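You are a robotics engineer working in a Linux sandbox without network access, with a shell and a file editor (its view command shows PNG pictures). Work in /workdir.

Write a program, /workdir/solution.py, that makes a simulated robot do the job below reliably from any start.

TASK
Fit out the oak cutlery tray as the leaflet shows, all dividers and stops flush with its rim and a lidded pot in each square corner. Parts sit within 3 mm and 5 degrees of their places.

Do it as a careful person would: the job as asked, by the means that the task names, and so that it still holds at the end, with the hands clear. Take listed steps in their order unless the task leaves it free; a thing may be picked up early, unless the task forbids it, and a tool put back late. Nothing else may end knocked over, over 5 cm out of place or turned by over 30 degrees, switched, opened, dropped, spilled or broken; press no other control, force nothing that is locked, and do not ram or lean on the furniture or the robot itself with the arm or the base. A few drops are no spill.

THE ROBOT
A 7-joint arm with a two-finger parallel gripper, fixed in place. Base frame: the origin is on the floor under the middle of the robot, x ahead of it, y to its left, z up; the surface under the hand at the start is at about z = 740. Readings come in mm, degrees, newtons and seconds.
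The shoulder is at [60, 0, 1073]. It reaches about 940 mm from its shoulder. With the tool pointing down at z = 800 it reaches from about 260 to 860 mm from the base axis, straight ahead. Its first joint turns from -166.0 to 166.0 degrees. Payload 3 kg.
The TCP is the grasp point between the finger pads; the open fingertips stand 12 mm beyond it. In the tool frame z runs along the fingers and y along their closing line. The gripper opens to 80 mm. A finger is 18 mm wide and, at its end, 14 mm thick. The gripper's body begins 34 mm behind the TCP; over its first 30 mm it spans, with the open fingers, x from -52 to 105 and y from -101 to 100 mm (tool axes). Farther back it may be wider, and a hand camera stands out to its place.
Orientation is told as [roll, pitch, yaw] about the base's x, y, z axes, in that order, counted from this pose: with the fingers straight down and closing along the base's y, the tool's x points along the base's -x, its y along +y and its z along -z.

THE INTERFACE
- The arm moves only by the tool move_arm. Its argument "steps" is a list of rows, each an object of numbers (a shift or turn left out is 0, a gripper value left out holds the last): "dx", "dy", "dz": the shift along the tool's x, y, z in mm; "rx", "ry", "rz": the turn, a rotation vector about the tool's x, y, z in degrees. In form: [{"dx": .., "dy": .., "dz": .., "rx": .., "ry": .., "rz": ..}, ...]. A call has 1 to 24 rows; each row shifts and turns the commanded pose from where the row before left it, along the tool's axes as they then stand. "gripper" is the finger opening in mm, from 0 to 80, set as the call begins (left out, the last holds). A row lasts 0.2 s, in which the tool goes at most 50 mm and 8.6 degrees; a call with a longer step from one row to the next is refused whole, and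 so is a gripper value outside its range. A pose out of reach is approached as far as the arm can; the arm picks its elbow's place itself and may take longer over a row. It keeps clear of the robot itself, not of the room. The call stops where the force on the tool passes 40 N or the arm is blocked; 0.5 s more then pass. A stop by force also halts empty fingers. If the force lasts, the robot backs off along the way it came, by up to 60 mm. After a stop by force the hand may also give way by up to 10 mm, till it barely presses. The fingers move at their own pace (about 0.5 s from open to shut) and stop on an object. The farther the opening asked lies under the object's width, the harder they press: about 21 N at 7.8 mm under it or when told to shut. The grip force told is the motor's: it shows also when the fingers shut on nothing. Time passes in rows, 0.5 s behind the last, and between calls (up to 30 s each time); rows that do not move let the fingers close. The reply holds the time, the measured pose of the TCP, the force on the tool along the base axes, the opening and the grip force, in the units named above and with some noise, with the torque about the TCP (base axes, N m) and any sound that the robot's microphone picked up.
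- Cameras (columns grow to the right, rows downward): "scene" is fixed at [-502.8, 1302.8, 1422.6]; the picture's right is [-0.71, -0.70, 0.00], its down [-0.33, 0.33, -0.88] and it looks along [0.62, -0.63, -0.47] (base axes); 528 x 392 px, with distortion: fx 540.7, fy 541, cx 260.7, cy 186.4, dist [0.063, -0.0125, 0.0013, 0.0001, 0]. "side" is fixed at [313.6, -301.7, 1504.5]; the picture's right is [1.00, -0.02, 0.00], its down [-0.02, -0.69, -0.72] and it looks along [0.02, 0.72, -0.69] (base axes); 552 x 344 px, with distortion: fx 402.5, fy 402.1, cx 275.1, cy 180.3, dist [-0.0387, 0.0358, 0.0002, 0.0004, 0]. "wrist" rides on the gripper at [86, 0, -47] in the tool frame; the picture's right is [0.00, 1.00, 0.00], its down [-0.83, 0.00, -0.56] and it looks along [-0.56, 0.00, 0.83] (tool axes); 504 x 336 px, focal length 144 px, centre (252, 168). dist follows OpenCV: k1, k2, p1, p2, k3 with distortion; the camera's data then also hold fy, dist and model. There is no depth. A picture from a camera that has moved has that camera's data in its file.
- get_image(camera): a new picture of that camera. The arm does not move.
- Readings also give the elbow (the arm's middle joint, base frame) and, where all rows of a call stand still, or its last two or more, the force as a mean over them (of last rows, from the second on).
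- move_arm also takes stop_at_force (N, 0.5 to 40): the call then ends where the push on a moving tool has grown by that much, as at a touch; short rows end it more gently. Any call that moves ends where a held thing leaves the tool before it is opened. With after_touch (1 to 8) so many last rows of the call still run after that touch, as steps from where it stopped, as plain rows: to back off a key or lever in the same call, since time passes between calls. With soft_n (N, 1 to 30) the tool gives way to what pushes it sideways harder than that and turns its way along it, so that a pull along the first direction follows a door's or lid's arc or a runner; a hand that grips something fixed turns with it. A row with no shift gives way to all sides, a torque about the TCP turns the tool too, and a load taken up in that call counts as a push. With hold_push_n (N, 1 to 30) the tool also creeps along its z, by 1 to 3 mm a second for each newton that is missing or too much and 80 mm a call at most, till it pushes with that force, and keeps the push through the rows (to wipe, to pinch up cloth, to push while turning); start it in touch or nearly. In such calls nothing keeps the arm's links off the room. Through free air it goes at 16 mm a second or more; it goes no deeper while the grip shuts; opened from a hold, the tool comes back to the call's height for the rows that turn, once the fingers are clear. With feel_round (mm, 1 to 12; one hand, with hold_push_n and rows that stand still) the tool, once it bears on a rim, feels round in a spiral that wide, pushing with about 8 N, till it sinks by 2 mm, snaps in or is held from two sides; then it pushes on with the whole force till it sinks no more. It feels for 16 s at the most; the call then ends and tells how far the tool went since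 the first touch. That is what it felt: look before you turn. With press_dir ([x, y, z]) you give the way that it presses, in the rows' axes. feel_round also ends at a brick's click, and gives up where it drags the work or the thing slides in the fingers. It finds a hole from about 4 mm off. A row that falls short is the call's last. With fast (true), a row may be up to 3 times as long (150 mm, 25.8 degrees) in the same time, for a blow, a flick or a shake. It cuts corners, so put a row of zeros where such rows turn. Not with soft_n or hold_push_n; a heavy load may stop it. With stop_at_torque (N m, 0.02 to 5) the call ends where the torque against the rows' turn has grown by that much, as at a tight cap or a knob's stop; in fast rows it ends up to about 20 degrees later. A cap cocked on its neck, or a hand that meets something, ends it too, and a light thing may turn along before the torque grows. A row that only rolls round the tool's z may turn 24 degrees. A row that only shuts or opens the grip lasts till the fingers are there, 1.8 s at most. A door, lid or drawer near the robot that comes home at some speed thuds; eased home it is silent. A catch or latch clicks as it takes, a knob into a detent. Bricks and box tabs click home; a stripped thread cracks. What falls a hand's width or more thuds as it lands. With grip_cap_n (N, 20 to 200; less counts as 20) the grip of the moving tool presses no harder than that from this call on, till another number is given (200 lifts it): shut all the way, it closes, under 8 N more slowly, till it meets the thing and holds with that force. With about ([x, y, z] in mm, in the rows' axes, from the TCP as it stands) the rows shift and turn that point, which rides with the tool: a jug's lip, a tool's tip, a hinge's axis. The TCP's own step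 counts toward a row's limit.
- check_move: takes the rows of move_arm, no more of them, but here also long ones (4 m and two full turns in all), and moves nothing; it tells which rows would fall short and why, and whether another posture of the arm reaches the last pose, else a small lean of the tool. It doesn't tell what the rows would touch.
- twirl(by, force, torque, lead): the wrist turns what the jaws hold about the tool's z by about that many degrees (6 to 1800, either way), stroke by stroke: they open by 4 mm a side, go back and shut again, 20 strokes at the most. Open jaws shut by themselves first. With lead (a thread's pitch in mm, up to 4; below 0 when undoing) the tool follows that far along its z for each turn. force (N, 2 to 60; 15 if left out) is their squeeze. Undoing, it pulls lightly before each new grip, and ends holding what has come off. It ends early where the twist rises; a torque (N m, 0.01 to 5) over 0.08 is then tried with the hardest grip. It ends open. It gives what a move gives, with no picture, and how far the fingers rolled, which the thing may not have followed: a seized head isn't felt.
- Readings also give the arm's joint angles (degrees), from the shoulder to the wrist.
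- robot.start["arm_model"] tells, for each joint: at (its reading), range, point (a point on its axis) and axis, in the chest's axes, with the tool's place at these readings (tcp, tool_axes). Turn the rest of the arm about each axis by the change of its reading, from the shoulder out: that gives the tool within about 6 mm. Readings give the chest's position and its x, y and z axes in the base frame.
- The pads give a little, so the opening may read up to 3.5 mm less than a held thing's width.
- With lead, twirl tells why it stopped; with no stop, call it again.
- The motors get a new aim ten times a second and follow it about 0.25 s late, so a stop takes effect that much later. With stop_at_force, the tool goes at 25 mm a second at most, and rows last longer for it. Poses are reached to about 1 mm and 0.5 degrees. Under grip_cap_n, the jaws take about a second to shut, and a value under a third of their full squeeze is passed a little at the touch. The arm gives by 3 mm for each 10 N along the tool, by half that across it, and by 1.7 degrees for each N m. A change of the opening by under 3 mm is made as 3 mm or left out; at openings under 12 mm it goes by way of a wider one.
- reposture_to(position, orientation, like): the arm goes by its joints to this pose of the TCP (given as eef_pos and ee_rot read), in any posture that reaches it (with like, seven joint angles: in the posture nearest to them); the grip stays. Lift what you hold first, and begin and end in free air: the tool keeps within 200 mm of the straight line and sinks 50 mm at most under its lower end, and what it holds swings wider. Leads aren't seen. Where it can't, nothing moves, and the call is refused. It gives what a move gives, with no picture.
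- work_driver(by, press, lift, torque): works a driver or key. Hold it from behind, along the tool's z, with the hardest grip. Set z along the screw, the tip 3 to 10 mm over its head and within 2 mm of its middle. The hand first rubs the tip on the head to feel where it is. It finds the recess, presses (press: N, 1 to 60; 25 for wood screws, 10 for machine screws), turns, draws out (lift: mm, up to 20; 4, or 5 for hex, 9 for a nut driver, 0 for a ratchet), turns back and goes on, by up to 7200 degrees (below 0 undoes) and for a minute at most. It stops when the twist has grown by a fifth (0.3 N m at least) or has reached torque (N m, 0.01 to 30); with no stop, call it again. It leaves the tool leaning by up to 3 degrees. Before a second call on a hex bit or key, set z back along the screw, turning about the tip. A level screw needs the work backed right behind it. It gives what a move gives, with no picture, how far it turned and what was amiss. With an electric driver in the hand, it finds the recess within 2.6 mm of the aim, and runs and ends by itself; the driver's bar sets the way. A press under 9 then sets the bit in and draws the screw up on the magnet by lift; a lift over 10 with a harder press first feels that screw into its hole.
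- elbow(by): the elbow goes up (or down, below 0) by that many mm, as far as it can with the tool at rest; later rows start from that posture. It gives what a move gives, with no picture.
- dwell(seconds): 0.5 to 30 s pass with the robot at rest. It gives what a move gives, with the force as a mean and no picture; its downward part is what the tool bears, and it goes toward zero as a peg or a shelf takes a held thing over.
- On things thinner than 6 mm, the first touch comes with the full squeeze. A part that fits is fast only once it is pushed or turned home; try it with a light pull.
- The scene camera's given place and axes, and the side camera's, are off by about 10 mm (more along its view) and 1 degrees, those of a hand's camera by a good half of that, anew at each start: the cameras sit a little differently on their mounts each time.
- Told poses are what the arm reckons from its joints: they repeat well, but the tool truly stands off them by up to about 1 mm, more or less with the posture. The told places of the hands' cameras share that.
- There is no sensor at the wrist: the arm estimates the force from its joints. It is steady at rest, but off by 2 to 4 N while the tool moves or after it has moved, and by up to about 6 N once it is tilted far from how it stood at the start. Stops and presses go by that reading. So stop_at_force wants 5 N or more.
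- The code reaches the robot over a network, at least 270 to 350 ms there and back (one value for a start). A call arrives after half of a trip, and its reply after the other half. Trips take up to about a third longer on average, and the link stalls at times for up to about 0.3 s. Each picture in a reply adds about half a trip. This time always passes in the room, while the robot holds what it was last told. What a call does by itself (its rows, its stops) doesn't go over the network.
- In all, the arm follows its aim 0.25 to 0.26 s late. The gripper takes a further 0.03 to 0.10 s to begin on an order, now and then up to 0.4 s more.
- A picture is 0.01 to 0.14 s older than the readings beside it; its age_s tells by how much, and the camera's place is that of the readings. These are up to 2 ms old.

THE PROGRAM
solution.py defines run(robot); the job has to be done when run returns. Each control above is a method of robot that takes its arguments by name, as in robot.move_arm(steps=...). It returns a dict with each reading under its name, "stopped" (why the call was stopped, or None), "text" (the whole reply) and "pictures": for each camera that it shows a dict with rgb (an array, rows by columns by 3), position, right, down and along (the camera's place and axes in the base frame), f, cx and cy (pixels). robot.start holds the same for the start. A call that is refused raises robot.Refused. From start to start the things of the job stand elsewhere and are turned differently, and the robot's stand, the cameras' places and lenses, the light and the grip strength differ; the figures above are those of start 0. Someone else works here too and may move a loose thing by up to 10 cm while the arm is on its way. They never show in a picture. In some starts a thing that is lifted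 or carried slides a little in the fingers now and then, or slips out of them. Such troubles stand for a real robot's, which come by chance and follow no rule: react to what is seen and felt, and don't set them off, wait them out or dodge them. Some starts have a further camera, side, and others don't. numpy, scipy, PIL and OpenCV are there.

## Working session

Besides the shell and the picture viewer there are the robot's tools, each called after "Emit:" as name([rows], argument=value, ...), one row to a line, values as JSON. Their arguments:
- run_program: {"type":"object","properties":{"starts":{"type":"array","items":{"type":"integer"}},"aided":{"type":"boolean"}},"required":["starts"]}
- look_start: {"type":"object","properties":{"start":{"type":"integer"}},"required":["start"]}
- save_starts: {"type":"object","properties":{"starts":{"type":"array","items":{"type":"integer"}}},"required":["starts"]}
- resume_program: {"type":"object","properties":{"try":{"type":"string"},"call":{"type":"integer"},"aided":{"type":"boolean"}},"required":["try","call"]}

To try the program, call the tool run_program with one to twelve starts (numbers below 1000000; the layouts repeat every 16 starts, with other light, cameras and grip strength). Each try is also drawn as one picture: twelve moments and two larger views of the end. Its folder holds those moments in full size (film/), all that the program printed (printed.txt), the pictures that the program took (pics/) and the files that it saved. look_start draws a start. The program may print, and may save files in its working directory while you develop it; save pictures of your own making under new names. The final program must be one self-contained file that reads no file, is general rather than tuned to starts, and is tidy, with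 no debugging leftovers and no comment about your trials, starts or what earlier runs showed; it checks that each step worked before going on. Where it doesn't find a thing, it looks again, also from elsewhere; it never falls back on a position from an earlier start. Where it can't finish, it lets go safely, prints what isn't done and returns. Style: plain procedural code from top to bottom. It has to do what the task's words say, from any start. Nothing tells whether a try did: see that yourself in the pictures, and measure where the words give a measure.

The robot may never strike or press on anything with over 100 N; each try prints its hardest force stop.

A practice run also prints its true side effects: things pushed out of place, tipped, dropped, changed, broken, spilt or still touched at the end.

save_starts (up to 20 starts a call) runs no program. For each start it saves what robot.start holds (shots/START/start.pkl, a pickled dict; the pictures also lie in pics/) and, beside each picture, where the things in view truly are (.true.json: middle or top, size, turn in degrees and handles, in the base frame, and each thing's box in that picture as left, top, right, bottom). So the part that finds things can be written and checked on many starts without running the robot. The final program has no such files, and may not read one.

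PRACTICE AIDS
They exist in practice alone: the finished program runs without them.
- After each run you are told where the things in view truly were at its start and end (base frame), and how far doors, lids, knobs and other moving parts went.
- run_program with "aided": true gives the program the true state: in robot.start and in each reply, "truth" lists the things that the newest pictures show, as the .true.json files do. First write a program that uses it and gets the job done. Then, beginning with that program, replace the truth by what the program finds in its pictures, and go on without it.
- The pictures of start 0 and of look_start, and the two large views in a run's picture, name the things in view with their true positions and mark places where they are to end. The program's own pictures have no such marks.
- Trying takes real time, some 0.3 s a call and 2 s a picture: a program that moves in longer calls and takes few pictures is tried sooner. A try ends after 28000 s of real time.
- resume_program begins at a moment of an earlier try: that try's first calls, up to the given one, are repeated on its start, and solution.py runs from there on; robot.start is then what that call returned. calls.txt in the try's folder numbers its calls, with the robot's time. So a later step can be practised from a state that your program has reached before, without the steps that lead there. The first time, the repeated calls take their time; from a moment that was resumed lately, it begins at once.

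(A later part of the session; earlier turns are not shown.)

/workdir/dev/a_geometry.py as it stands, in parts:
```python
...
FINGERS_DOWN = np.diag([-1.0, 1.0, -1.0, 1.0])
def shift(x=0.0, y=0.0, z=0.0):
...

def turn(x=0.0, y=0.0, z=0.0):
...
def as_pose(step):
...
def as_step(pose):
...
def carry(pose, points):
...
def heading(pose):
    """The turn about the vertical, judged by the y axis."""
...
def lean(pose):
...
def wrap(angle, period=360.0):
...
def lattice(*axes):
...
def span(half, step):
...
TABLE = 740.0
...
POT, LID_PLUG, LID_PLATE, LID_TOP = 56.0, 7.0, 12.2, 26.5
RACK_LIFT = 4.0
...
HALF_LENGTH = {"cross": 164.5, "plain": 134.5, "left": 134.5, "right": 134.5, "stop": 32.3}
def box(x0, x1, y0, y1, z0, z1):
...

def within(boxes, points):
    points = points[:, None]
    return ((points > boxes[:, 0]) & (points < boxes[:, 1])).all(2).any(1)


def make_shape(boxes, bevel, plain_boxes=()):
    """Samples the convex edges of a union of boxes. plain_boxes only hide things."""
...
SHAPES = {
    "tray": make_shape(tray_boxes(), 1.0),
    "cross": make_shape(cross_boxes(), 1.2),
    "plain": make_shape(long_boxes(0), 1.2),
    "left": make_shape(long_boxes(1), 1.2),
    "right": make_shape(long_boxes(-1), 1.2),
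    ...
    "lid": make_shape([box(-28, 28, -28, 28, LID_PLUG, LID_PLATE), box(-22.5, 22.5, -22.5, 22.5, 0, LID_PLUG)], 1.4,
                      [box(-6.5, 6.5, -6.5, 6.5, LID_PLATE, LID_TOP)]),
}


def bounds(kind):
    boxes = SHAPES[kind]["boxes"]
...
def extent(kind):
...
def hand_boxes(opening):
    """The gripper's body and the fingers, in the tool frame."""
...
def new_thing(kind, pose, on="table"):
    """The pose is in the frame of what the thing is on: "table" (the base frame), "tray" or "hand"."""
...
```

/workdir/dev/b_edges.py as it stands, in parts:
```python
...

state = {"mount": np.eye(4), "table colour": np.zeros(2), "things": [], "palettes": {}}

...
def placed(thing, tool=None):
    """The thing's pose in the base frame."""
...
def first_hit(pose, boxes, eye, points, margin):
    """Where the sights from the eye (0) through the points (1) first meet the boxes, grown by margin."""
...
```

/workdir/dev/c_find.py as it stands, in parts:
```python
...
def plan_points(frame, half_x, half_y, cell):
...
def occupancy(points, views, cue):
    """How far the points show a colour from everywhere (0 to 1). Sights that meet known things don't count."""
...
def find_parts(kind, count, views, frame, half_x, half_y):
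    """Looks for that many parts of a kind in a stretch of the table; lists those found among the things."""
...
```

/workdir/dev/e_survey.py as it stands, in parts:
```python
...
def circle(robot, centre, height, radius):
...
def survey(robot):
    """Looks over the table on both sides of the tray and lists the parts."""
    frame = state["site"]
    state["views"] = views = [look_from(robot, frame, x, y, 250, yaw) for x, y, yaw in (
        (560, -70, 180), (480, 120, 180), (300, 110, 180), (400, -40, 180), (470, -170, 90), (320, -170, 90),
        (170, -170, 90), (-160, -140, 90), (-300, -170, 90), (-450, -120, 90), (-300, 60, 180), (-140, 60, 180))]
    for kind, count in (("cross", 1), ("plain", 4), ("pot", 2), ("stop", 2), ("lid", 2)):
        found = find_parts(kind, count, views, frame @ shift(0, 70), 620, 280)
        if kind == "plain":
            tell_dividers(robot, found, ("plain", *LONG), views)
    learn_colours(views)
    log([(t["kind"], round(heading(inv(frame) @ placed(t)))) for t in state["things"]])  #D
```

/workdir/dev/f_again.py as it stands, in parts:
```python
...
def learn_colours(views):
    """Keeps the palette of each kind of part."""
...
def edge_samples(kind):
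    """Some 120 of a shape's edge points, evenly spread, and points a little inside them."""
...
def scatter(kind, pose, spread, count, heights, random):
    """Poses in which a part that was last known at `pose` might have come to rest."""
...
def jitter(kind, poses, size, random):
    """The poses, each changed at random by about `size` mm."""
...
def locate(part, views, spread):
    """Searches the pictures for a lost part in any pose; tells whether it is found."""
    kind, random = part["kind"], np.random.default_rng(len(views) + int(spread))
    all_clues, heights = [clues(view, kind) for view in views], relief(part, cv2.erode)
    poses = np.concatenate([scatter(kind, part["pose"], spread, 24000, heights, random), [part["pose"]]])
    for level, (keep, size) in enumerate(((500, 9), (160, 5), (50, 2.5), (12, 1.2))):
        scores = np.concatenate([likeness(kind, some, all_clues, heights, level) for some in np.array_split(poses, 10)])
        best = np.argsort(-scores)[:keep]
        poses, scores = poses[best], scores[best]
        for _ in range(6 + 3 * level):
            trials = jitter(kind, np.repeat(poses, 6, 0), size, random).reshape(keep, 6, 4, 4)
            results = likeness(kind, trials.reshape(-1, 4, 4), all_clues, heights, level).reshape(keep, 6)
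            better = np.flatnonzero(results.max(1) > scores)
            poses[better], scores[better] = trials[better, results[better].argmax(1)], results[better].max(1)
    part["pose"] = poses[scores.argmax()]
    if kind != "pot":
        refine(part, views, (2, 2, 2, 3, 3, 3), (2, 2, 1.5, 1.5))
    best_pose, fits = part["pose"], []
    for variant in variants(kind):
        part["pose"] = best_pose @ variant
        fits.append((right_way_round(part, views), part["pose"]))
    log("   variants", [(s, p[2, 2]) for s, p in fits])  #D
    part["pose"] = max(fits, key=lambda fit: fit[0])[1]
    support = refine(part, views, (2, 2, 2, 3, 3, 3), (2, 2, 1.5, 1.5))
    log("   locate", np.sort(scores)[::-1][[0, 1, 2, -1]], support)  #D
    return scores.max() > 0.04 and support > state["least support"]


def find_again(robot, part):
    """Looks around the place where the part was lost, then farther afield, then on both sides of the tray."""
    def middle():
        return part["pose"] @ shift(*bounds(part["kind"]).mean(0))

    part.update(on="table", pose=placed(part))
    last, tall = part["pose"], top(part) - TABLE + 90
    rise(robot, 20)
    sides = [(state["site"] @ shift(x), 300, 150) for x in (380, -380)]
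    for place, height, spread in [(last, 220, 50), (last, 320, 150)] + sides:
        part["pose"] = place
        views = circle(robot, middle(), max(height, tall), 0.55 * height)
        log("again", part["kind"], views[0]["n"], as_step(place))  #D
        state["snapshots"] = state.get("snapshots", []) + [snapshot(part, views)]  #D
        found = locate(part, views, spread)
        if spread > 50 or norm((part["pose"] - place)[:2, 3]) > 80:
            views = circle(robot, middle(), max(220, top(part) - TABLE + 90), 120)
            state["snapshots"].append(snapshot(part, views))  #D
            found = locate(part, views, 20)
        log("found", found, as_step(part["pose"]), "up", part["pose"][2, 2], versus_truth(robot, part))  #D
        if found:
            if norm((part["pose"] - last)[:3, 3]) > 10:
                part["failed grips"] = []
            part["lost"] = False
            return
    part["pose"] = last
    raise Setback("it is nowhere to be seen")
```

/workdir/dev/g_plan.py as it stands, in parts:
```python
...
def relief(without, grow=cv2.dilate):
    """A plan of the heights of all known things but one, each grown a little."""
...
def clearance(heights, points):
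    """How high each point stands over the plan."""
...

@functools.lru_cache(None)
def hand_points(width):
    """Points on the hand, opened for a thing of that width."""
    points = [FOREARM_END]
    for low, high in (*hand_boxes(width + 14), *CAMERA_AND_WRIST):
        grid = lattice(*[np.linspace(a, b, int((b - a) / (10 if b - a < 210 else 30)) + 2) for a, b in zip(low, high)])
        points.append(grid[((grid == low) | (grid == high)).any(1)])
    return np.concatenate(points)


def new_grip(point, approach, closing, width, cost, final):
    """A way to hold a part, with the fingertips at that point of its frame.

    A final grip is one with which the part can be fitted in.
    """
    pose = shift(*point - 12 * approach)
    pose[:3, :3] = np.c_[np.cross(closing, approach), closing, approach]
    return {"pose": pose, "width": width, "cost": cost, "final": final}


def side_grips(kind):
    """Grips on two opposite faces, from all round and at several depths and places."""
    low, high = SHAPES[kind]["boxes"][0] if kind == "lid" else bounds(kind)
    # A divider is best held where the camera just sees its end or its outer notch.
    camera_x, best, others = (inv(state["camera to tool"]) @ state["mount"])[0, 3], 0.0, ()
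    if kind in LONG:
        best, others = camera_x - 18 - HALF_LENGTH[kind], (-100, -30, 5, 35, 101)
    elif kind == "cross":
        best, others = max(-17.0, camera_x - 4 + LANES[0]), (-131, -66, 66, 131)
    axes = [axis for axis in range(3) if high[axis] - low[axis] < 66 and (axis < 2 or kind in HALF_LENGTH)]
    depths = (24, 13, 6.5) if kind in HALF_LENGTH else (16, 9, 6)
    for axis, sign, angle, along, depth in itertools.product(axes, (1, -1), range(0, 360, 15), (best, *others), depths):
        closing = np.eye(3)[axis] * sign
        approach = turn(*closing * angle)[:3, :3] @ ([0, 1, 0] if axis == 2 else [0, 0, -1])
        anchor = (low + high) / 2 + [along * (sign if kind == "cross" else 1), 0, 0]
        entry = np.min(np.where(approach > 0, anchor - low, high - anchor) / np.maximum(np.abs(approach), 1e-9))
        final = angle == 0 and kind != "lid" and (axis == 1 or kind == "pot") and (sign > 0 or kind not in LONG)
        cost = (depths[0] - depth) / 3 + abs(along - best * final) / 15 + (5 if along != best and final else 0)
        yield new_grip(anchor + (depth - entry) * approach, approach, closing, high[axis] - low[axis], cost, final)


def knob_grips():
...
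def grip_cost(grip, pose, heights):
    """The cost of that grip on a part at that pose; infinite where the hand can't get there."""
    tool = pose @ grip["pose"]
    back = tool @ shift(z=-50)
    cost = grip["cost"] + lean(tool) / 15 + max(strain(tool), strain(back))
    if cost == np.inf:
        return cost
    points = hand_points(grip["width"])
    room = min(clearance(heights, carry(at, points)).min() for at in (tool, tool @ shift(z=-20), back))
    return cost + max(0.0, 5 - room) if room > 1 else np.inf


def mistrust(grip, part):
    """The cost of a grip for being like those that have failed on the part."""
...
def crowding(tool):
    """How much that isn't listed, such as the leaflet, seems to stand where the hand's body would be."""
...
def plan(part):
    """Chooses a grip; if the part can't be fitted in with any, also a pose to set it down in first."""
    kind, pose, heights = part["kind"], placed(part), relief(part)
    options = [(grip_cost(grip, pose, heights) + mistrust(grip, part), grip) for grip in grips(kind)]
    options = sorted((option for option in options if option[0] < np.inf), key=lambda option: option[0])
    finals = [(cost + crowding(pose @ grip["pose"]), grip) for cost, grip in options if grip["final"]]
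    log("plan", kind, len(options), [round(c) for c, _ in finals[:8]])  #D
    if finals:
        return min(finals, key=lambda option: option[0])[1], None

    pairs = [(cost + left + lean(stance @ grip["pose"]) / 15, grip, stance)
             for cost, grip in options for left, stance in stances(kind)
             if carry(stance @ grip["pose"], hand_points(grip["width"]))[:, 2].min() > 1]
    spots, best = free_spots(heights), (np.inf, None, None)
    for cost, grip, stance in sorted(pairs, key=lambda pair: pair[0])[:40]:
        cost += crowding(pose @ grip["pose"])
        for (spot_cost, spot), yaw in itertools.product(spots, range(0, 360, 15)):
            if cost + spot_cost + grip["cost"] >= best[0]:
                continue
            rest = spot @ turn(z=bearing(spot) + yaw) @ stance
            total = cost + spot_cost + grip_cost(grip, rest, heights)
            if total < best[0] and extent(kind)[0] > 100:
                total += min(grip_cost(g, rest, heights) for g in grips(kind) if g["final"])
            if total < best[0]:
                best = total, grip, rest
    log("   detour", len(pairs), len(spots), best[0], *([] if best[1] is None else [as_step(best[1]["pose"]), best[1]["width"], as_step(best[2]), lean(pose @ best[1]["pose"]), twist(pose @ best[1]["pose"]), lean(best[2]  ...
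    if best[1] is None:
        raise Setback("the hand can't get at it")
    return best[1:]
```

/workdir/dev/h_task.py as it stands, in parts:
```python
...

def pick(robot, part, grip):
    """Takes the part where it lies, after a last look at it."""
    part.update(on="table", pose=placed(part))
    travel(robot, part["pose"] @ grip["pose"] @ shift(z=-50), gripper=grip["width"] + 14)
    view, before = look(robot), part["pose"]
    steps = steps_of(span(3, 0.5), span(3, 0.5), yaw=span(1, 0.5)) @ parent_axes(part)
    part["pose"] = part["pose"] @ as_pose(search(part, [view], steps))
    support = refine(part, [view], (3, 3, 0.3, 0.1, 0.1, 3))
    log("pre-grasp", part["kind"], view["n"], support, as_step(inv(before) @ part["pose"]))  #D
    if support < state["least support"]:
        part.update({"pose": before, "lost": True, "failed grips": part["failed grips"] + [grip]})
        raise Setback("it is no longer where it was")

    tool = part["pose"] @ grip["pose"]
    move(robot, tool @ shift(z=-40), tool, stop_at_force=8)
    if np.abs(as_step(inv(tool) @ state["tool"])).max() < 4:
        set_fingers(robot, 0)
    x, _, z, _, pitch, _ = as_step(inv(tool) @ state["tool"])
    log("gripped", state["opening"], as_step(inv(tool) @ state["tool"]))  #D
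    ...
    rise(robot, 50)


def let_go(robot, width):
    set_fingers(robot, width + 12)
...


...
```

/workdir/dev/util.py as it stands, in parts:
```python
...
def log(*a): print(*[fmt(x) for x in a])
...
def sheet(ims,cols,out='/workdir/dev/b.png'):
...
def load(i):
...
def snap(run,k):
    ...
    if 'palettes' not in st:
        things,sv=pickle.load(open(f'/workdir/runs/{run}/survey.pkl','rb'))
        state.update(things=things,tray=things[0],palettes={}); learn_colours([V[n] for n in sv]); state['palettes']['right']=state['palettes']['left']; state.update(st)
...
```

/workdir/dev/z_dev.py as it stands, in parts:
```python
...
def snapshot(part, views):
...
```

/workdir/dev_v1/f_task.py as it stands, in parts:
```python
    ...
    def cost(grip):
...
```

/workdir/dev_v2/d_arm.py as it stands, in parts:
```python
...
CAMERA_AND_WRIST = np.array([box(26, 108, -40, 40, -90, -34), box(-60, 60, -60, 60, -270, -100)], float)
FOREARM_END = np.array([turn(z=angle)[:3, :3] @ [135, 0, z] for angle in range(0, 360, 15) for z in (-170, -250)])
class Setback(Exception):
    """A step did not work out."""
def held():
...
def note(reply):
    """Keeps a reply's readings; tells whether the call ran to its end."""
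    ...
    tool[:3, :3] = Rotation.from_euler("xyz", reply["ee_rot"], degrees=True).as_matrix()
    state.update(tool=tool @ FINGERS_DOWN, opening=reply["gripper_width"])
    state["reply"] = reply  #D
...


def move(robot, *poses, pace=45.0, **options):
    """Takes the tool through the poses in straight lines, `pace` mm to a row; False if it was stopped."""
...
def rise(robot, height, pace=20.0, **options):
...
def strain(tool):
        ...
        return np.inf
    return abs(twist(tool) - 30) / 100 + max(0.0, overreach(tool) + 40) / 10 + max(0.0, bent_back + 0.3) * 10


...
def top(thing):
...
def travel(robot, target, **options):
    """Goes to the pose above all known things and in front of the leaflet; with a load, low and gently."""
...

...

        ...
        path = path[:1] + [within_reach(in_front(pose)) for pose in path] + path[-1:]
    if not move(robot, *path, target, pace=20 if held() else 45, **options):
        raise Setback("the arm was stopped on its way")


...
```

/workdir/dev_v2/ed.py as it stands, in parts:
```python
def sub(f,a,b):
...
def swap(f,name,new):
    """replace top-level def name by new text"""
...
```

```bash
cd /workdir/dev; cat > t.py <<'E'
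exec(open('util.py').read())
ims=[]
for run in ('015_start12','015_start14','015_start9','013_start1'):
    part,views,V=snap(run,0)
    things,sv=pickle.load(open(f'/workdir/runs/{run}/survey.pkl','rb')); state.update(things=things,tray=things[0])
    pts,size=plan_points(state['site']@shift(z=16),480,170,2)
    for cue in (oak,not_table):
        ims.append((occupancy(pts,[V[n] for n in sv],cue).reshape(size).T[::-1]*255).repeat(2,0).repeat(2,1))
sheet(ims,2)
E
python3 t.py
```

```text
(no output)
```

View /workdir/dev/b.png

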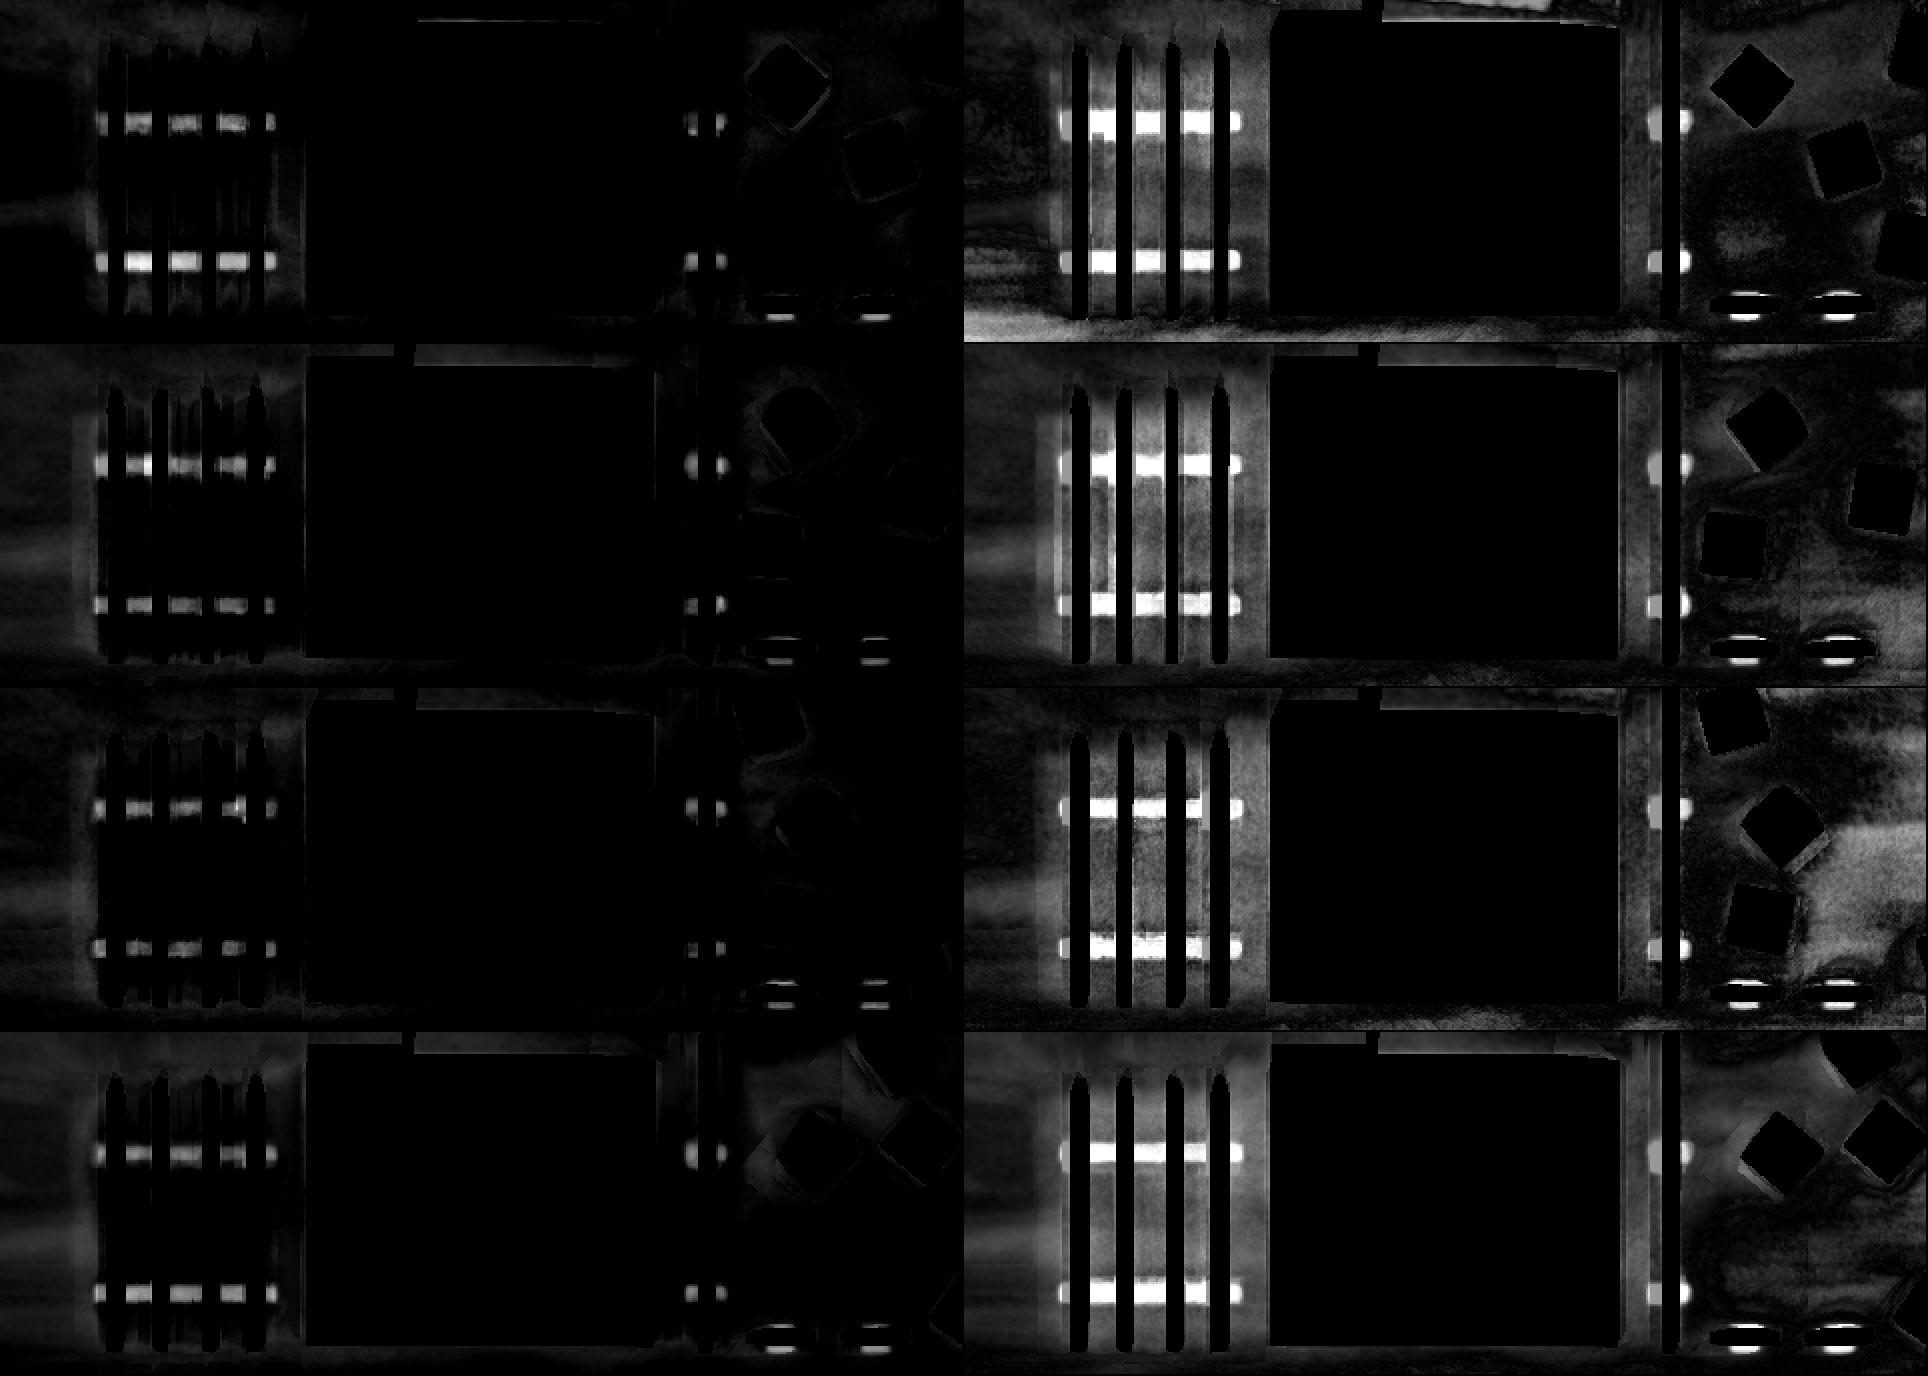

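```bash
cd /workdir/dev; python3 - <<'E'
import pickle,numpy as np
start,calls=pickle.load(open('/workdir/runs/016_start23/calls.pkl','rb'))
print([ (j['range']) for j in start['arm_model']['joints']] if isinstance(start['arm_model'],dict) and 'joints' in start['arm_model'] else start['arm_model'])
print([k for k in calls[0][2]])
for k in list(range(112,150))+[200,262]:
    n,kw,r=calls[k-1]
    if n=='move_arm': print(k,len(kw['steps']),r['eef_pos'],r['ee_rot'],r['joint angles'],r['elbow'],[l for l in r['text'].split('\n') if 'short' in l or 'reach' in l or 'limit' in l])
E
```

```text
{'at': [39.51, -4.76, 0.69, 137.31, 0.11, 47.46, 40.3], 'range': [[-164.0, 164.0], [-99.0, 99.0], [-164.0, 164.0], [6.0, 174.0], [-164.0, 164.0], [-33.0, 179.0], [-209.0, 119.0]], 'point': [[60.0, 0.0, 0.0], [60.0, 0.0, 0.0], [39.8, -16.7, 314.9], [102.6, 36.4, 321.8], [361.4, 254.8, 122.9], [361.4, 254.8, 122.9], [428.7, 311.5, 15.8]], 'axis': [[0.0, 0.0, 1.0], [-0.6362, 0.7715, 0.0], [-0.064, -0.0528, 0.9966], [-0.6454, 0.7639, -0.001], [0.5632, 0.4749, -0.6762], [-0.6444, 0.7647, 0.0005], [-0.0005, 0.0002, -1.0]], 'slides': [False, False, False, False, False, False, False], 'tcp': [428.6, 311.6, -84.2], 'tool_axes': [[-1.0, 0.0031, 0.0005], [0.0031, 1.0, 0.0002], [-0.0005, 0.0002, -1.0]]}
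['stopped', 'text', 'time', 'eef_pos', 'ee_rot', 'ft_force', 'mean force', 'ft_torque', 'gripper_width', 'gripper_force', 'joint angles', 'elbow', "joints allow a turn about the tool's z of", 'chest position', 'chest axes', 'truth', 'pictures']
112 24 [389.9, 277.8, 878.3] [-0.2, -0.3, 68.4] [21.8, 1.6, 18.1, 150.8, -1.2, 27.3, -27.4] [130.9, 56.1, 1386.9] []
113 5 [383.9, 264.7, 814.1] [-0.3, 0.1, 54.5] [22.5, 11.9, 14.6, 152.1, -11.5, 16.7, -6.8] [183.8, 74.0, 1366.1] []
116 2 [384.4, 264.8, 764.6] [-0.3, 0.0, 54.5] [27.8, 21.5, 7.5, 149.6, -18.8, 9.6, -1.2] [224.1, 98.9, 1337.1] []
117 3 [379.5, 268.6, 764.3] [0.0, -0.1, 54.9] [27.8, 21.5, 8.3, 149.8, -18.5, 9.3, -1.2] [224.1, 99.8, 1337.2] []
118 3 [384.4, 264.8, 815.1] [-0.3, 0.0, 54.4] [22.0, 11.8, 15.0, 152.1, -11.6, 16.8, -6.6] [184.0, 73.1, 1366.1] []
119 24 [485.3, 167.2, 1034.6] [0.5, 47.2, -2.1] [9.2, 15.2, 6.3, 104.7, 12.5, 105.3, 16.6] [218.9, 35.0, 1355.9] []
120 23 [578.4, 78.9, 1083.3] [-169.9, 90.0, 138.8] [-8.2, 34.3, -4.1, 88.9, 58.0, 131.3, 43.5] [302.8, -40.9, 1287.9] []
123 1 [587.3, 86.1, 1074.8] [172.1, 90.0, 120.9] [-7.8, 36.3, -3.7, 87.0, 58.7, 130.6, 44.0] [310.0, -40.0, 1279.1] []
126 1 [578.4, 78.7, 1061.5] [-172.0, 90.0, 136.8] [-8.1, 36.1, -4.1, 89.1, 56.9, 130.1, 41.5] [309.0, -41.0, 1280.0] []
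129 2 [577.6, 78.7, 1048.1] [13.1, 86.7, -39.0] [-7.4, 35.1, -4.7, 90.6, 54.9, 126.7, 38.9] [306.3, -38.8, 1284.1] []
130 5 [577.9, 79.2, 1035.5] [12.4, 86.7, -39.7] [-7.3, 36.2, -4.6, 90.6, 54.4, 126.0, 37.9] [310.1, -38.8, 1279.1] []
131 3 [577.9, 79.3, 1035.6] [12.5, 86.7, -39.6] [-7.3, 36.2, -4.6, 90.6, 54.4, 126.0, 37.9] [310.1, -38.8, 1279.1] []
132 4 [608.7, 39.9, 1038.3] [12.1, 86.7, -40.0] [-10.8, 43.3, -4.6, 78.5, 54.8, 131.2, 40.9] [329.9, -59.1, 1247.0] []
133 24 [556.9, 42.3, 1164.1] [0.5, -28.8, 7.7] [11.2, -25.4, -6.3, 140.7, -1.3, 35.7, -2.1] [2.1, -21.2, 1394.1] []
134 19 [530.0, 43.2, 890.8] [12.2, -89.8, 27.0] [81.6, -98.6, -130.4, 150.4, -66.7, -22.4, -61.3] [77.0, -310.0, 973.0] []
137 2 [566.7, 77.7, 891.0] [-3.6, -89.8, 43.2] [94.2, -97.7, -126.0, 145.9, -57.4, -29.3, -64.3] [149.0, -300.9, 982.0] []
138 3 [566.6, 77.7, 891.0] [5.0, -89.8, 34.7] [94.2, -97.7, -126.0, 145.9, -57.4, -29.3, -64.3] [149.0, -300.8, 983.0] []
139 3 [567.1, 77.6, 940.4] [1.4, -89.7, 38.2] [95.5, -89.8, -120.0, 150.6, -49.6, -32.7, -63.1] [161.0, -307.9, 1032.9] []
140 24 [464.6, 297.3, 944.1] [-0.3, -44.9, 89.5] [117.9, -50.3, -98.6, 148.9, -29.5, 11.4, -51.3] [250.0, -184.1, 1264.9] []
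141 21 [377.5, 486.9, 863.6] [-0.3, -6.2, 129.1] [163.6, -89.0, -92.0, 115.9, -87.1, 82.3, -29.8] [386.1, -10.0, 1076.1] ['out of reach, approached as far as the arm can: row 17 (row 17: joint 1 at its end (1 is at the shoulder); short by 7.0 mm and 2.0 degrees)']
144 3 [377.9, 486.8, 863.5] [-0.2, -6.2, 129.2] [163.6, -90.8, -91.1, 115.8, -88.3, 83.8, -29.9] [385.9, -10.1, 1067.2] ['out of reach, approached as far as the arm can: row 1 (row 1: joint 1 at its end (1 is at the shoulder); short by 18.0 mm and 2.0 degrees)']
147 4 [377.8, 486.9, 863.4] [-0.2, -6.2, 129.2] [163.6, -90.8, -91.1, 115.8, -88.3, 83.8, -29.9] [385.9, -10.1, 1067.2] ['out of reach, approached as far as the arm can: row 1 (row 1: joint 1 at its end (1 is at the shoulder); short by 16.0 mm and 2.0 degrees)']
200 6 [361.8, 486.4, 845.7] [-1.6, -4.8, 129.3] [163.7, -97.1, -90.4, 118.2, -95.7, 88.0, -27.5] [384.1, -9.0, 1033.0] ['out of reach, approached as far as the arm can: row 2 (row 2: joint 1, 2 at its end (1 is at the shoulder); short by 3.0 mm and 0.0 degrees)']
262 1 [352.9, 484.2, 848.5] [-2.0, -4.0, 127.5] [163.6, -98.8, -89.4, 119.9, -97.5, 90.4, -24.4] [383.0, -9.0, 1026.1] []
```

```bash
cd /workdir/dev; python3 - <<'E'
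from ed import *
# ---- racks
sub('a_geometry.py','''def within(boxes, points):''','''def rack_boxes(feet, length, width):
    """The slotted feet that a divider or stop stands in at the start."""
    boxes = [box(x - length / 2, x + length / 2, 5 * s, width / 2 * s, 0, 19) for x in feet for s in (-1, 1)]
    return boxes + [box(x - length / 2, x + length / 2, -5, 5, 0, RACK_LIFT) for x in feet]


def within(boxes, points):''')
sub('a_geometry.py','''LID_PLATE, LID_TOP)]),
''','''LID_PLATE, LID_TOP)]),
    "cross rack": make_shape(rack_boxes((-106, 33), 14, 38), 1.0),
    "plain rack": make_shape(rack_boxes((-78, 61), 14, 46), 1.0),
    "stop rack": make_shape(rack_boxes((0,), 26, 28), 1.0),
''')
sub('e_survey.py','''    for kind, count in (("cross", 1), ("plain", 4), ("pot", 2), ("stop", 2), ("lid", 2)):
        found = find_parts(kind, count, views, frame @ shift(0, 70), 620, 280)
''','''    racks = []
    for kind, count in (("cross", 1), ("plain", 4), ("pot", 2), ("stop", 2), ("lid", 2)):
        found = find_parts(kind, count, views, frame @ shift(0, 70), 620, 280)
        for part in found if kind in HALF_LENGTH else ():
            yaw = heading(frame) + wrap(heading(inv(frame) @ part["pose"]) - 45, 180) + 45
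            racks.append(new_thing(kind + " rack", shift(*part["pose"][:2, 3], TABLE) @ turn(z=yaw)))
''')
sub('e_survey.py','''    learn_colours(views)
''','''    learn_colours(views)
    state["things"] += racks
''')
# ---- locate: keep the likely poses in the race
sub('f_again.py','''    poses = np.concatenate([scatter(kind, part["pose"], spread, 24000, heights, random), [part["pose"]]])
    for level, (keep, size) in enumerate(((500, 9), (160, 5), (50, 2.5), (12, 1.2))):
''','''    poses = scatter(kind, part["pose"], spread, 24000, heights, random)
    falls = np.array([shift(z=-depth) @ part["pose"] for depth in range(0, 90, 2)])
    falls = np.concatenate([falls, jitter(kind, np.repeat(falls, 30, 0), 4, random)])
    for level, (keep, size) in enumerate(((500, 9), (160, 5), (50, 2.5), (12, 1.2))):
        poses = np.concatenate([poses, falls])
''')
sub('f_again.py','''np.random.default_rng(len(views) + int(spread))''','''state["random"]''')
sub('b_edges.py','"palettes": {}}','"palettes": {},\n         "random": np.random.default_rng(0)}')
sub('f_again.py','''            views = circle(robot, middle(), max(220, top(part) - TABLE + 90), 120)
            state["snapshots"].append(snapshot(part, views))  #D
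            found = locate(part, views, 20)
''','''            place = middle()
            views = circle(robot, place, max(220, top(part) - TABLE + 90), 120)
            state["snapshots"].append(snapshot(part, views))  #D
            found = locate(part, views, 20) and norm((middle() - place)[:2, 3]) < 80
''')
# ---- grips
swap('g_plan.py','hand_points','''
@functools.lru_cache(None)
def hand_points(opening):
    """Points on the outside of the hand."""
    points = [FOREARM_END]
    for low, high in (*hand_boxes(opening), *CAMERA_AND_WRIST):
        grid = lattice(*[np.linspace(a, b, int((b - a) / (10 if high[2] > -50 else 30)) + 2) for a, b in zip(low, high)])
        points.append(grid[((grid == low) | (grid == high)).any(1)])
    return np.concatenate(points)
''')
sub('g_plan.py','''    return {"pose": pose, "width": width, "cost": cost, "final": final}''','''    return {"pose": pose, "width": width, "opening": width + 14, "cost": cost, "final": final}''')
sub('g_plan.py','''best, others = camera_x - 18 - HALF_LENGTH[kind], (-100, -30, 5, 35, 101)''','''best, others = camera_x - 18 - HALF_LENGTH[kind], (-124, -110, -90, -60, -15, 10, 30, 50, 90, 110, 124)''')
sub('g_plan.py','''(-131, -66, 66, 131)''','''(-152, -135, -118, -79, -52, 17, 52, 79, 118, 135, 152)''')
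sub('g_plan.py','''    axes = [axis for axis''','''    elif kind == "stop":
        others = (-22, 22)
    axes = [axis for axis''')
sub('g_plan.py','''        closing = np.eye(3)[axis] * sign
''','''        if along != best and (axis == 0 or angle % 45):
            continue
        closing = np.eye(3)[axis] * sign
''')
swap('g_plan.py','grips','''
@functools.lru_cache(None)
def grips(kind):
    """All grips in which only the finger pads meet the part, each also with the fingers barely opened."""
    found = [*side_grips(kind), *(knob_grips() if kind == "lid" else ())]
    found = [grip for grip in found
             if not within(SHAPES[kind]["boxes"], carry(grip["pose"], hand_points(grip["opening"]))).any()]
    return found + [{**grip, "opening": grip["width"] + 7, "cost": grip["cost"] + 3} for grip in found]
''')
sub('g_plan.py','''    points = hand_points(grip["width"])
    room''','''    points = hand_points(grip["opening"])
    room''')
sub('g_plan.py','''hand_points(grip["width"]))[:, 2].min() > 1]''','''hand_points(grip["opening"]))[:, 2].min() > 1]''')
sub('g_plan.py','''    if best[1] is None:
        raise Setback("the hand can't get at it")
    return best[1:]
''','''    return best[1:]


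def presses(part):
    """Poses of the shut fingers on top of the part, in the base frame, each with a cost."""
    kind, pose = part["kind"], placed(part)
    for along in np.unique(span(0.6, 0.3) * extent(kind)[0] / 2 * (extent(kind)[0] > 100)):
        middle = carry(pose, bounds(kind).mean(0) + [along, 0, 0])
        depth = first_hit(pose, SHAPES[kind]["boxes"], middle + [0, 0, 400], middle[None], 0.0)[0]
        spot = shift(z=400 * (1 - min(depth, 1))) @ shift(*middle) @ turn(z=np.degrees(np.arctan2(*pose[1::-1, 0])))
        for yaw, (pitch, aside) in itertools.product(range(0, 360, 15), ((0, 0), (0, 6), (0, -6), (15, -9), (30, -9))):
            tool = spot @ turn(z=yaw) @ FINGERS_DOWN @ turn(y=pitch) @ shift(-aside, 0, -12)
            yield {"pose": tool, "opening": 0, "cost": abs(along) / 15 + abs(aside) / 3}


def plan_slide(part):
    """For a part that no grip reaches: where to press on it, and how to slide it to where one does."""
    kind, pose, heights = part["kind"], placed(part), relief(part)
    bare = np.full_like(heights, TABLE)
    usable = sorted((grip for grip in grips(kind) if grip_cost(grip, pose, bare) + mistrust(grip, part) < 30),
                    key=lambda grip: lean(pose @ grip["pose"]))[:200]
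    body = carry(pose, edge_samples(kind)["inner"])
    touching, options = np.minimum(clearance(heights, body), 0).sum(), []
    for angle in np.degrees(np.arctan2(*pose[1::-1, 0])) + np.arange(0, 360, 22.5):
        for length in range(10, 130, 10):
            slide = shift(*turn(z=angle)[:3, 0] * length)
            off_site = (np.abs(carry(inv(state["site"]) @ slide, body.mean(0))[:2]) > [620, 150]).any()
            if off_site or np.minimum(clearance(heights, carry(slide, body)), 0).sum() < touching - 10:
                break
            costs = sorted(grip_cost(grip, slide @ pose, heights) + 10 * (not grip["final"]) for grip in usable)
            options.append((np.mean(np.minimum(costs[:4], 60)) + crowding(slide @ pose @ shift(z=30)) + length / 20, slide))
    free = [press for press in presses(part) if grip_cost(press, np.eye(4), heights) < np.inf]
    log("   slides", len(usable), len(options), len(free), sorted(round(o[0]) for o in options)[:6])  #D
    for _, slide in sorted(options, key=lambda option: option[0]):
        stages = [as_pose(as_step(slide) * share) for share in np.linspace(0, 1, 6)]
        costs = [max(grip_cost(press, stage, heights) for stage in stages) for press in free]
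        if min(costs, default=np.inf) < np.inf:
            return free[np.argmin(costs)]["pose"], slide
    raise Setback("the hand can't get at it")
''')
sub('g_plan.py','''    """Chooses a grip; if the part can't be fitted in with any, also a pose to set it down in first."""''','''    """Chooses a grip, if any is free; if the part can't be fitted in with it, also a pose to set it down in first."""''')
# ---- task
sub('h_task.py','gripper=grip["width"] + 14)','gripper=grip["opening"])')
sub('h_task.py','''def let_go(robot, width):''','''def slide_clear(robot, part):
    """Presses the shut fingers on the part and slides it to where it can be gripped."""
    tool, slide = plan_slide(part)
    log("slide", as_step(tool), slide[:3, 3])  #D
    part.update({"on": "table", "pose": placed(part), "lost": True, "failed grips": []})
    travel(robot, tool @ shift(z=-40), gripper=0)
    move(robot, tool @ shift(z=15), pace=3, stop_at_force=6)
    move(robot, shift(z=-2) @ state["aim"])
    log("   pressing", as_step(inv(tool) @ state["tool"]), state["reply"]["ft_force"])  #D
    move(robot, slide @ state["aim"], pace=5, stop_at_force=14)
    log("   slid", as_step(inv(slide @ tool) @ state["tool"]), state["reply"]["ft_force"])  #D
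    part["pose"] = shift(*(state["tool"] - tool)[:2, 3]) @ part["pose"]
    rise(robot, 30)


def let_go(robot, width):''')
sub('h_task.py','''            pick(robot, part, grip)
            if rest''','''            if grip is None:
                slide_clear(robot, part)
                continue
            pick(robot, part, grip)
            if rest''')
# ---- elbow
sub('d_arm.py','''    state.update(tool=tool @ FINGERS_DOWN, opening=reply["gripper_width"])''','''    state.update(tool=tool @ FINGERS_DOWN, opening=reply["gripper_width"], joints=reply["joint angles"])''')
sub('d_arm.py','''    if not move(robot, *path, target, pace=20 if held() else 45, **options):
        raise Setback("the arm was stopped on its way")
''','''    for stretch in [[pose] for pose in (*path, target)] if lean(start) > 40 else [(*path, target)]:
        if not move(robot, *stretch, pace=20 if held() else 45, **options):
            raise Setback("the arm was stopped on its way")
        if abs(state["joints"][2]) > 70:
            note(robot.elbow(by=300))
            log("elbow", state["joints"], as_step(inv(state["aim"]) @ state["tool"]))  #D
    if norm((state["tool"] - target)[:3, 3]) > 15:
        state["aim"] = state["tool"]
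        raise Setback("the arm fell short")
''')
sub('d_arm.py','max(0.0, bent_back + 0.3) * 10','max(0.0, bent_back + 0.35) * 25')
E
cat > t.py <<'E'
exec(open('util.py').read())
import time
def add_racks():
    if any('rack' in t['kind'] for t in state['things']): return
    S=state['site']
    for k,x,y,a in [('cross',225,16,90)]+[('plain',x,-12,90) for x in (-225,-271.7,-318.3,-365)]+[('stop',x,-135,0) for x in (300,395)]:
        state['things'].append(new_thing(k+' rack',S@shift(x,y)@turn(z=a)))
for s in (16,20,23,26,27):
    st,part,views=pickle.load(open(f'stuck/016_{s}.pkl','rb')); state.update(st); add_racks(); t0=time.time()
    pickle.dump((dict(state),part,views),open(f'stuck/016_{s}.pkl','wb'))
    print('==',s,len(grips(part['kind'])),time.time()-t0)
    g,rest=plan(part); print(time.time()-t0, g and (as_step(g['pose']),g['opening']))
    if g is None:
        try:
            tool,sl=plan_slide(part); print(time.time()-t0,as_step(inv(state['site'])@tool@FINGERS_DOWN),state['site'][:3,:3].T@sl[:3,3])
        except Setback as e: print(e)
E
python3 t.py
```

```text
== 16 2126 0.417161226272583
plan right 0 []
   detour 0 10 inf
0.8195478916168213 None
   slides 200 32 30 [7 8 8 9 9 10]
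2.457101345062256 [-188.5   -16.43   55.43   -0.     -0.   -177.47] [  3.08 -69.93   0.  ]
== 20 2104 0.46660923957824707
plan cross 0 []
   detour 0 10 inf
0.7724621295928955 None
numpy/_core/fromnumeric.py:3860: RuntimeWarning: Mean of empty slice.
  return _methods._mean(a, axis=axis, dtype=dtype,
numpy/_core/_methods.py:144: RuntimeWarning: invalid value encountered in scalar divide
  ret = ret.dtype.type(ret / rcount)
Traceback (most recent call last):
  File "/workdir/dev/t.py", line 15, in <module>
    tool,sl=plan_slide(part); print(time.time()-t0,as_step(inv(state['site'])@tool@FINGERS_DOWN),state['site'][:3,:3].T@sl[:3,3])
            ~~~~~~~~~~^^^^^^
  File "/workdir/dev/g_plan.py", line 192, in plan_slide
    log("   slides", len(usable), len(options), len(free), sorted(round(o[0]) for o in options)[:6])  #D
                                                           ~~~~~~^^^^^^^^^^^^^^^^^^^^^^^^^^^^^^
  File "/workdir/dev/g_plan.py", line 192, in <genexpr>
    log("   slides", len(usable), len(options), len(free), sorted(round(o[0]) for o in options)[:6])  #D
                                                                  ~~~~~^^^^^^
ValueError: cannot convert float NaN to integer
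```

```bash
cd /workdir/dev; ls; wc -l [a-h]_*.py z_dev.py; cat z_dev.py
```

```text
a.png
a_geometry.py
b.png
b0.png
b1.png
b2.png
b_edges.py
ba0.py
ba1.py
bench.py
build.py
c_find.py
cache.py
cal.pkl
calls.py
cases
cases.py
d_arm.py
e_survey.py
ed.py
f_again.py
g_plan.py
h_task.py
head.py
head2.py
ik.py
m10.pkl
m_scene0.png
m_scene1.png
m_side0.png
m_side1.png
m_wrist0.png
m_wrist1.png
p0.npy
show.py
stuck
t.py
tab.py
util.py
vis.py
z_dev.py
zoom.py
  193 a_geometry.py
  170 b_edges.py
  235 c_find.py
  172 d_arm.py
   91 e_survey.py
  258 f_again.py
  198 g_plan.py
  304 h_task.py
   55 z_dev.py
 1676 total


import pickle, os, sys, copy
np.set_printoptions(suppress=True, linewidth=220, precision=2)
DROP = {"cross": 0.3, "plain": 0.2, "left": 0.3, "right": 0.3, "stop": 0.6, "pot": 0.6, "lid": 0.6}
TRIES = 9
def fmt(a):
    if isinstance(a, (float, np.floating)): return f"{a:.2f}"
    if isinstance(a, (list, tuple)): return "[" + " ".join(fmt(x) for x in a) + "]"
    if isinstance(a, np.ndarray) and a.ndim == 1: return "[" + " ".join(f"{x:.2f}" for x in a) + "]"
    return str(a)
def log(*a):
    with open("dev.txt", "a") as f: f.write(f"{state.get('reply', {}).get('time', 0):.0f}s c{state.get('calls', 0)} " + " ".join(fmt(x) for x in a) + "\n")
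def snapshot(part, views):
    keys = ("mount", "table colour", "things", "tray", "site", "camera to tool", "palettes", "least support")
    return copy.deepcopy(({k: state[k] for k in keys}, part, [v["n"] for v in views]))
def versus_truth(robot, part):
    name = {"cross": "cross", "stop": "stop", "pot": "walnut pot", "lid": "lid"}.get(part["kind"], "divider")
    c = carry(placed(part), bounds(part["kind"]).mean(0))
    for _, _, r in robot.calls[::-1][:12]:
        T = [t for t in r.get("truth") or [] if name in t["name"]]
        if T:
            t = min(T, key=lambda t: norm(np.array(t["centre"]) - c))
            return [t["name"], np.array(t["centre"]) - c, t["yaw"], t["tilt"]]
class Recorder:
    def __init__(self, robot):
        self.robot, self.start, self.Refused, self.calls, self.views = robot, robot.start, robot.Refused, [], 0
        self.random = np.random.default_rng(int(robot.start["pictures"]["wrist"]["rgb"].sum()))
        self.countdown = None
    def count(self): return self.views
    def raw(self, name, **kw):
        r = getattr(self.robot, name)(**kw)
        self.calls.append((name, kw, r)); state["calls"] = state.get("calls", 0) + 1
        self.views += name == "get_image"
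        if "sound" in r and r["sound"]: log("SOUND", r["sound"])
        return r
    def __getattr__(self, name):
        def call(**kw):
            if name == "move_arm" and DROP and held() and "gripper" not in kw and "stop_at_force" not in kw:
                part = held()[0]
                if "doom" not in part:
                    part["doom"] = int(self.random.integers(4, 45 if part["kind"] != "cross" else 25)) if self.random.random() < DROP.get(part["kind"], 0) else 10 ** 6
                rows = kw["steps"]
                if part["doom"] < len(rows):
                    k = part["doom"]; part["doom"] = 10 ** 6
                    if k: self.raw(name, steps=rows[:k])
                    r = self.raw(name, steps=rows[k:k + 2], gripper=part["width"] + 5)
                    log("INJECTED DROP", part["kind"], r["eef_pos"])
                    return {**self.raw(name, steps=[{}] * 3, gripper=0), "stopped": "injected drop"}
                part["doom"] -= len(rows)
            return self.raw(name, **kw)
        return call
    def save(self):
        pickle.dump((self.start, self.calls), open("calls.pkl", "wb"))
        pickle.dump(state.get("snapshots", []), open("snapshots.pkl", "wb"))
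```

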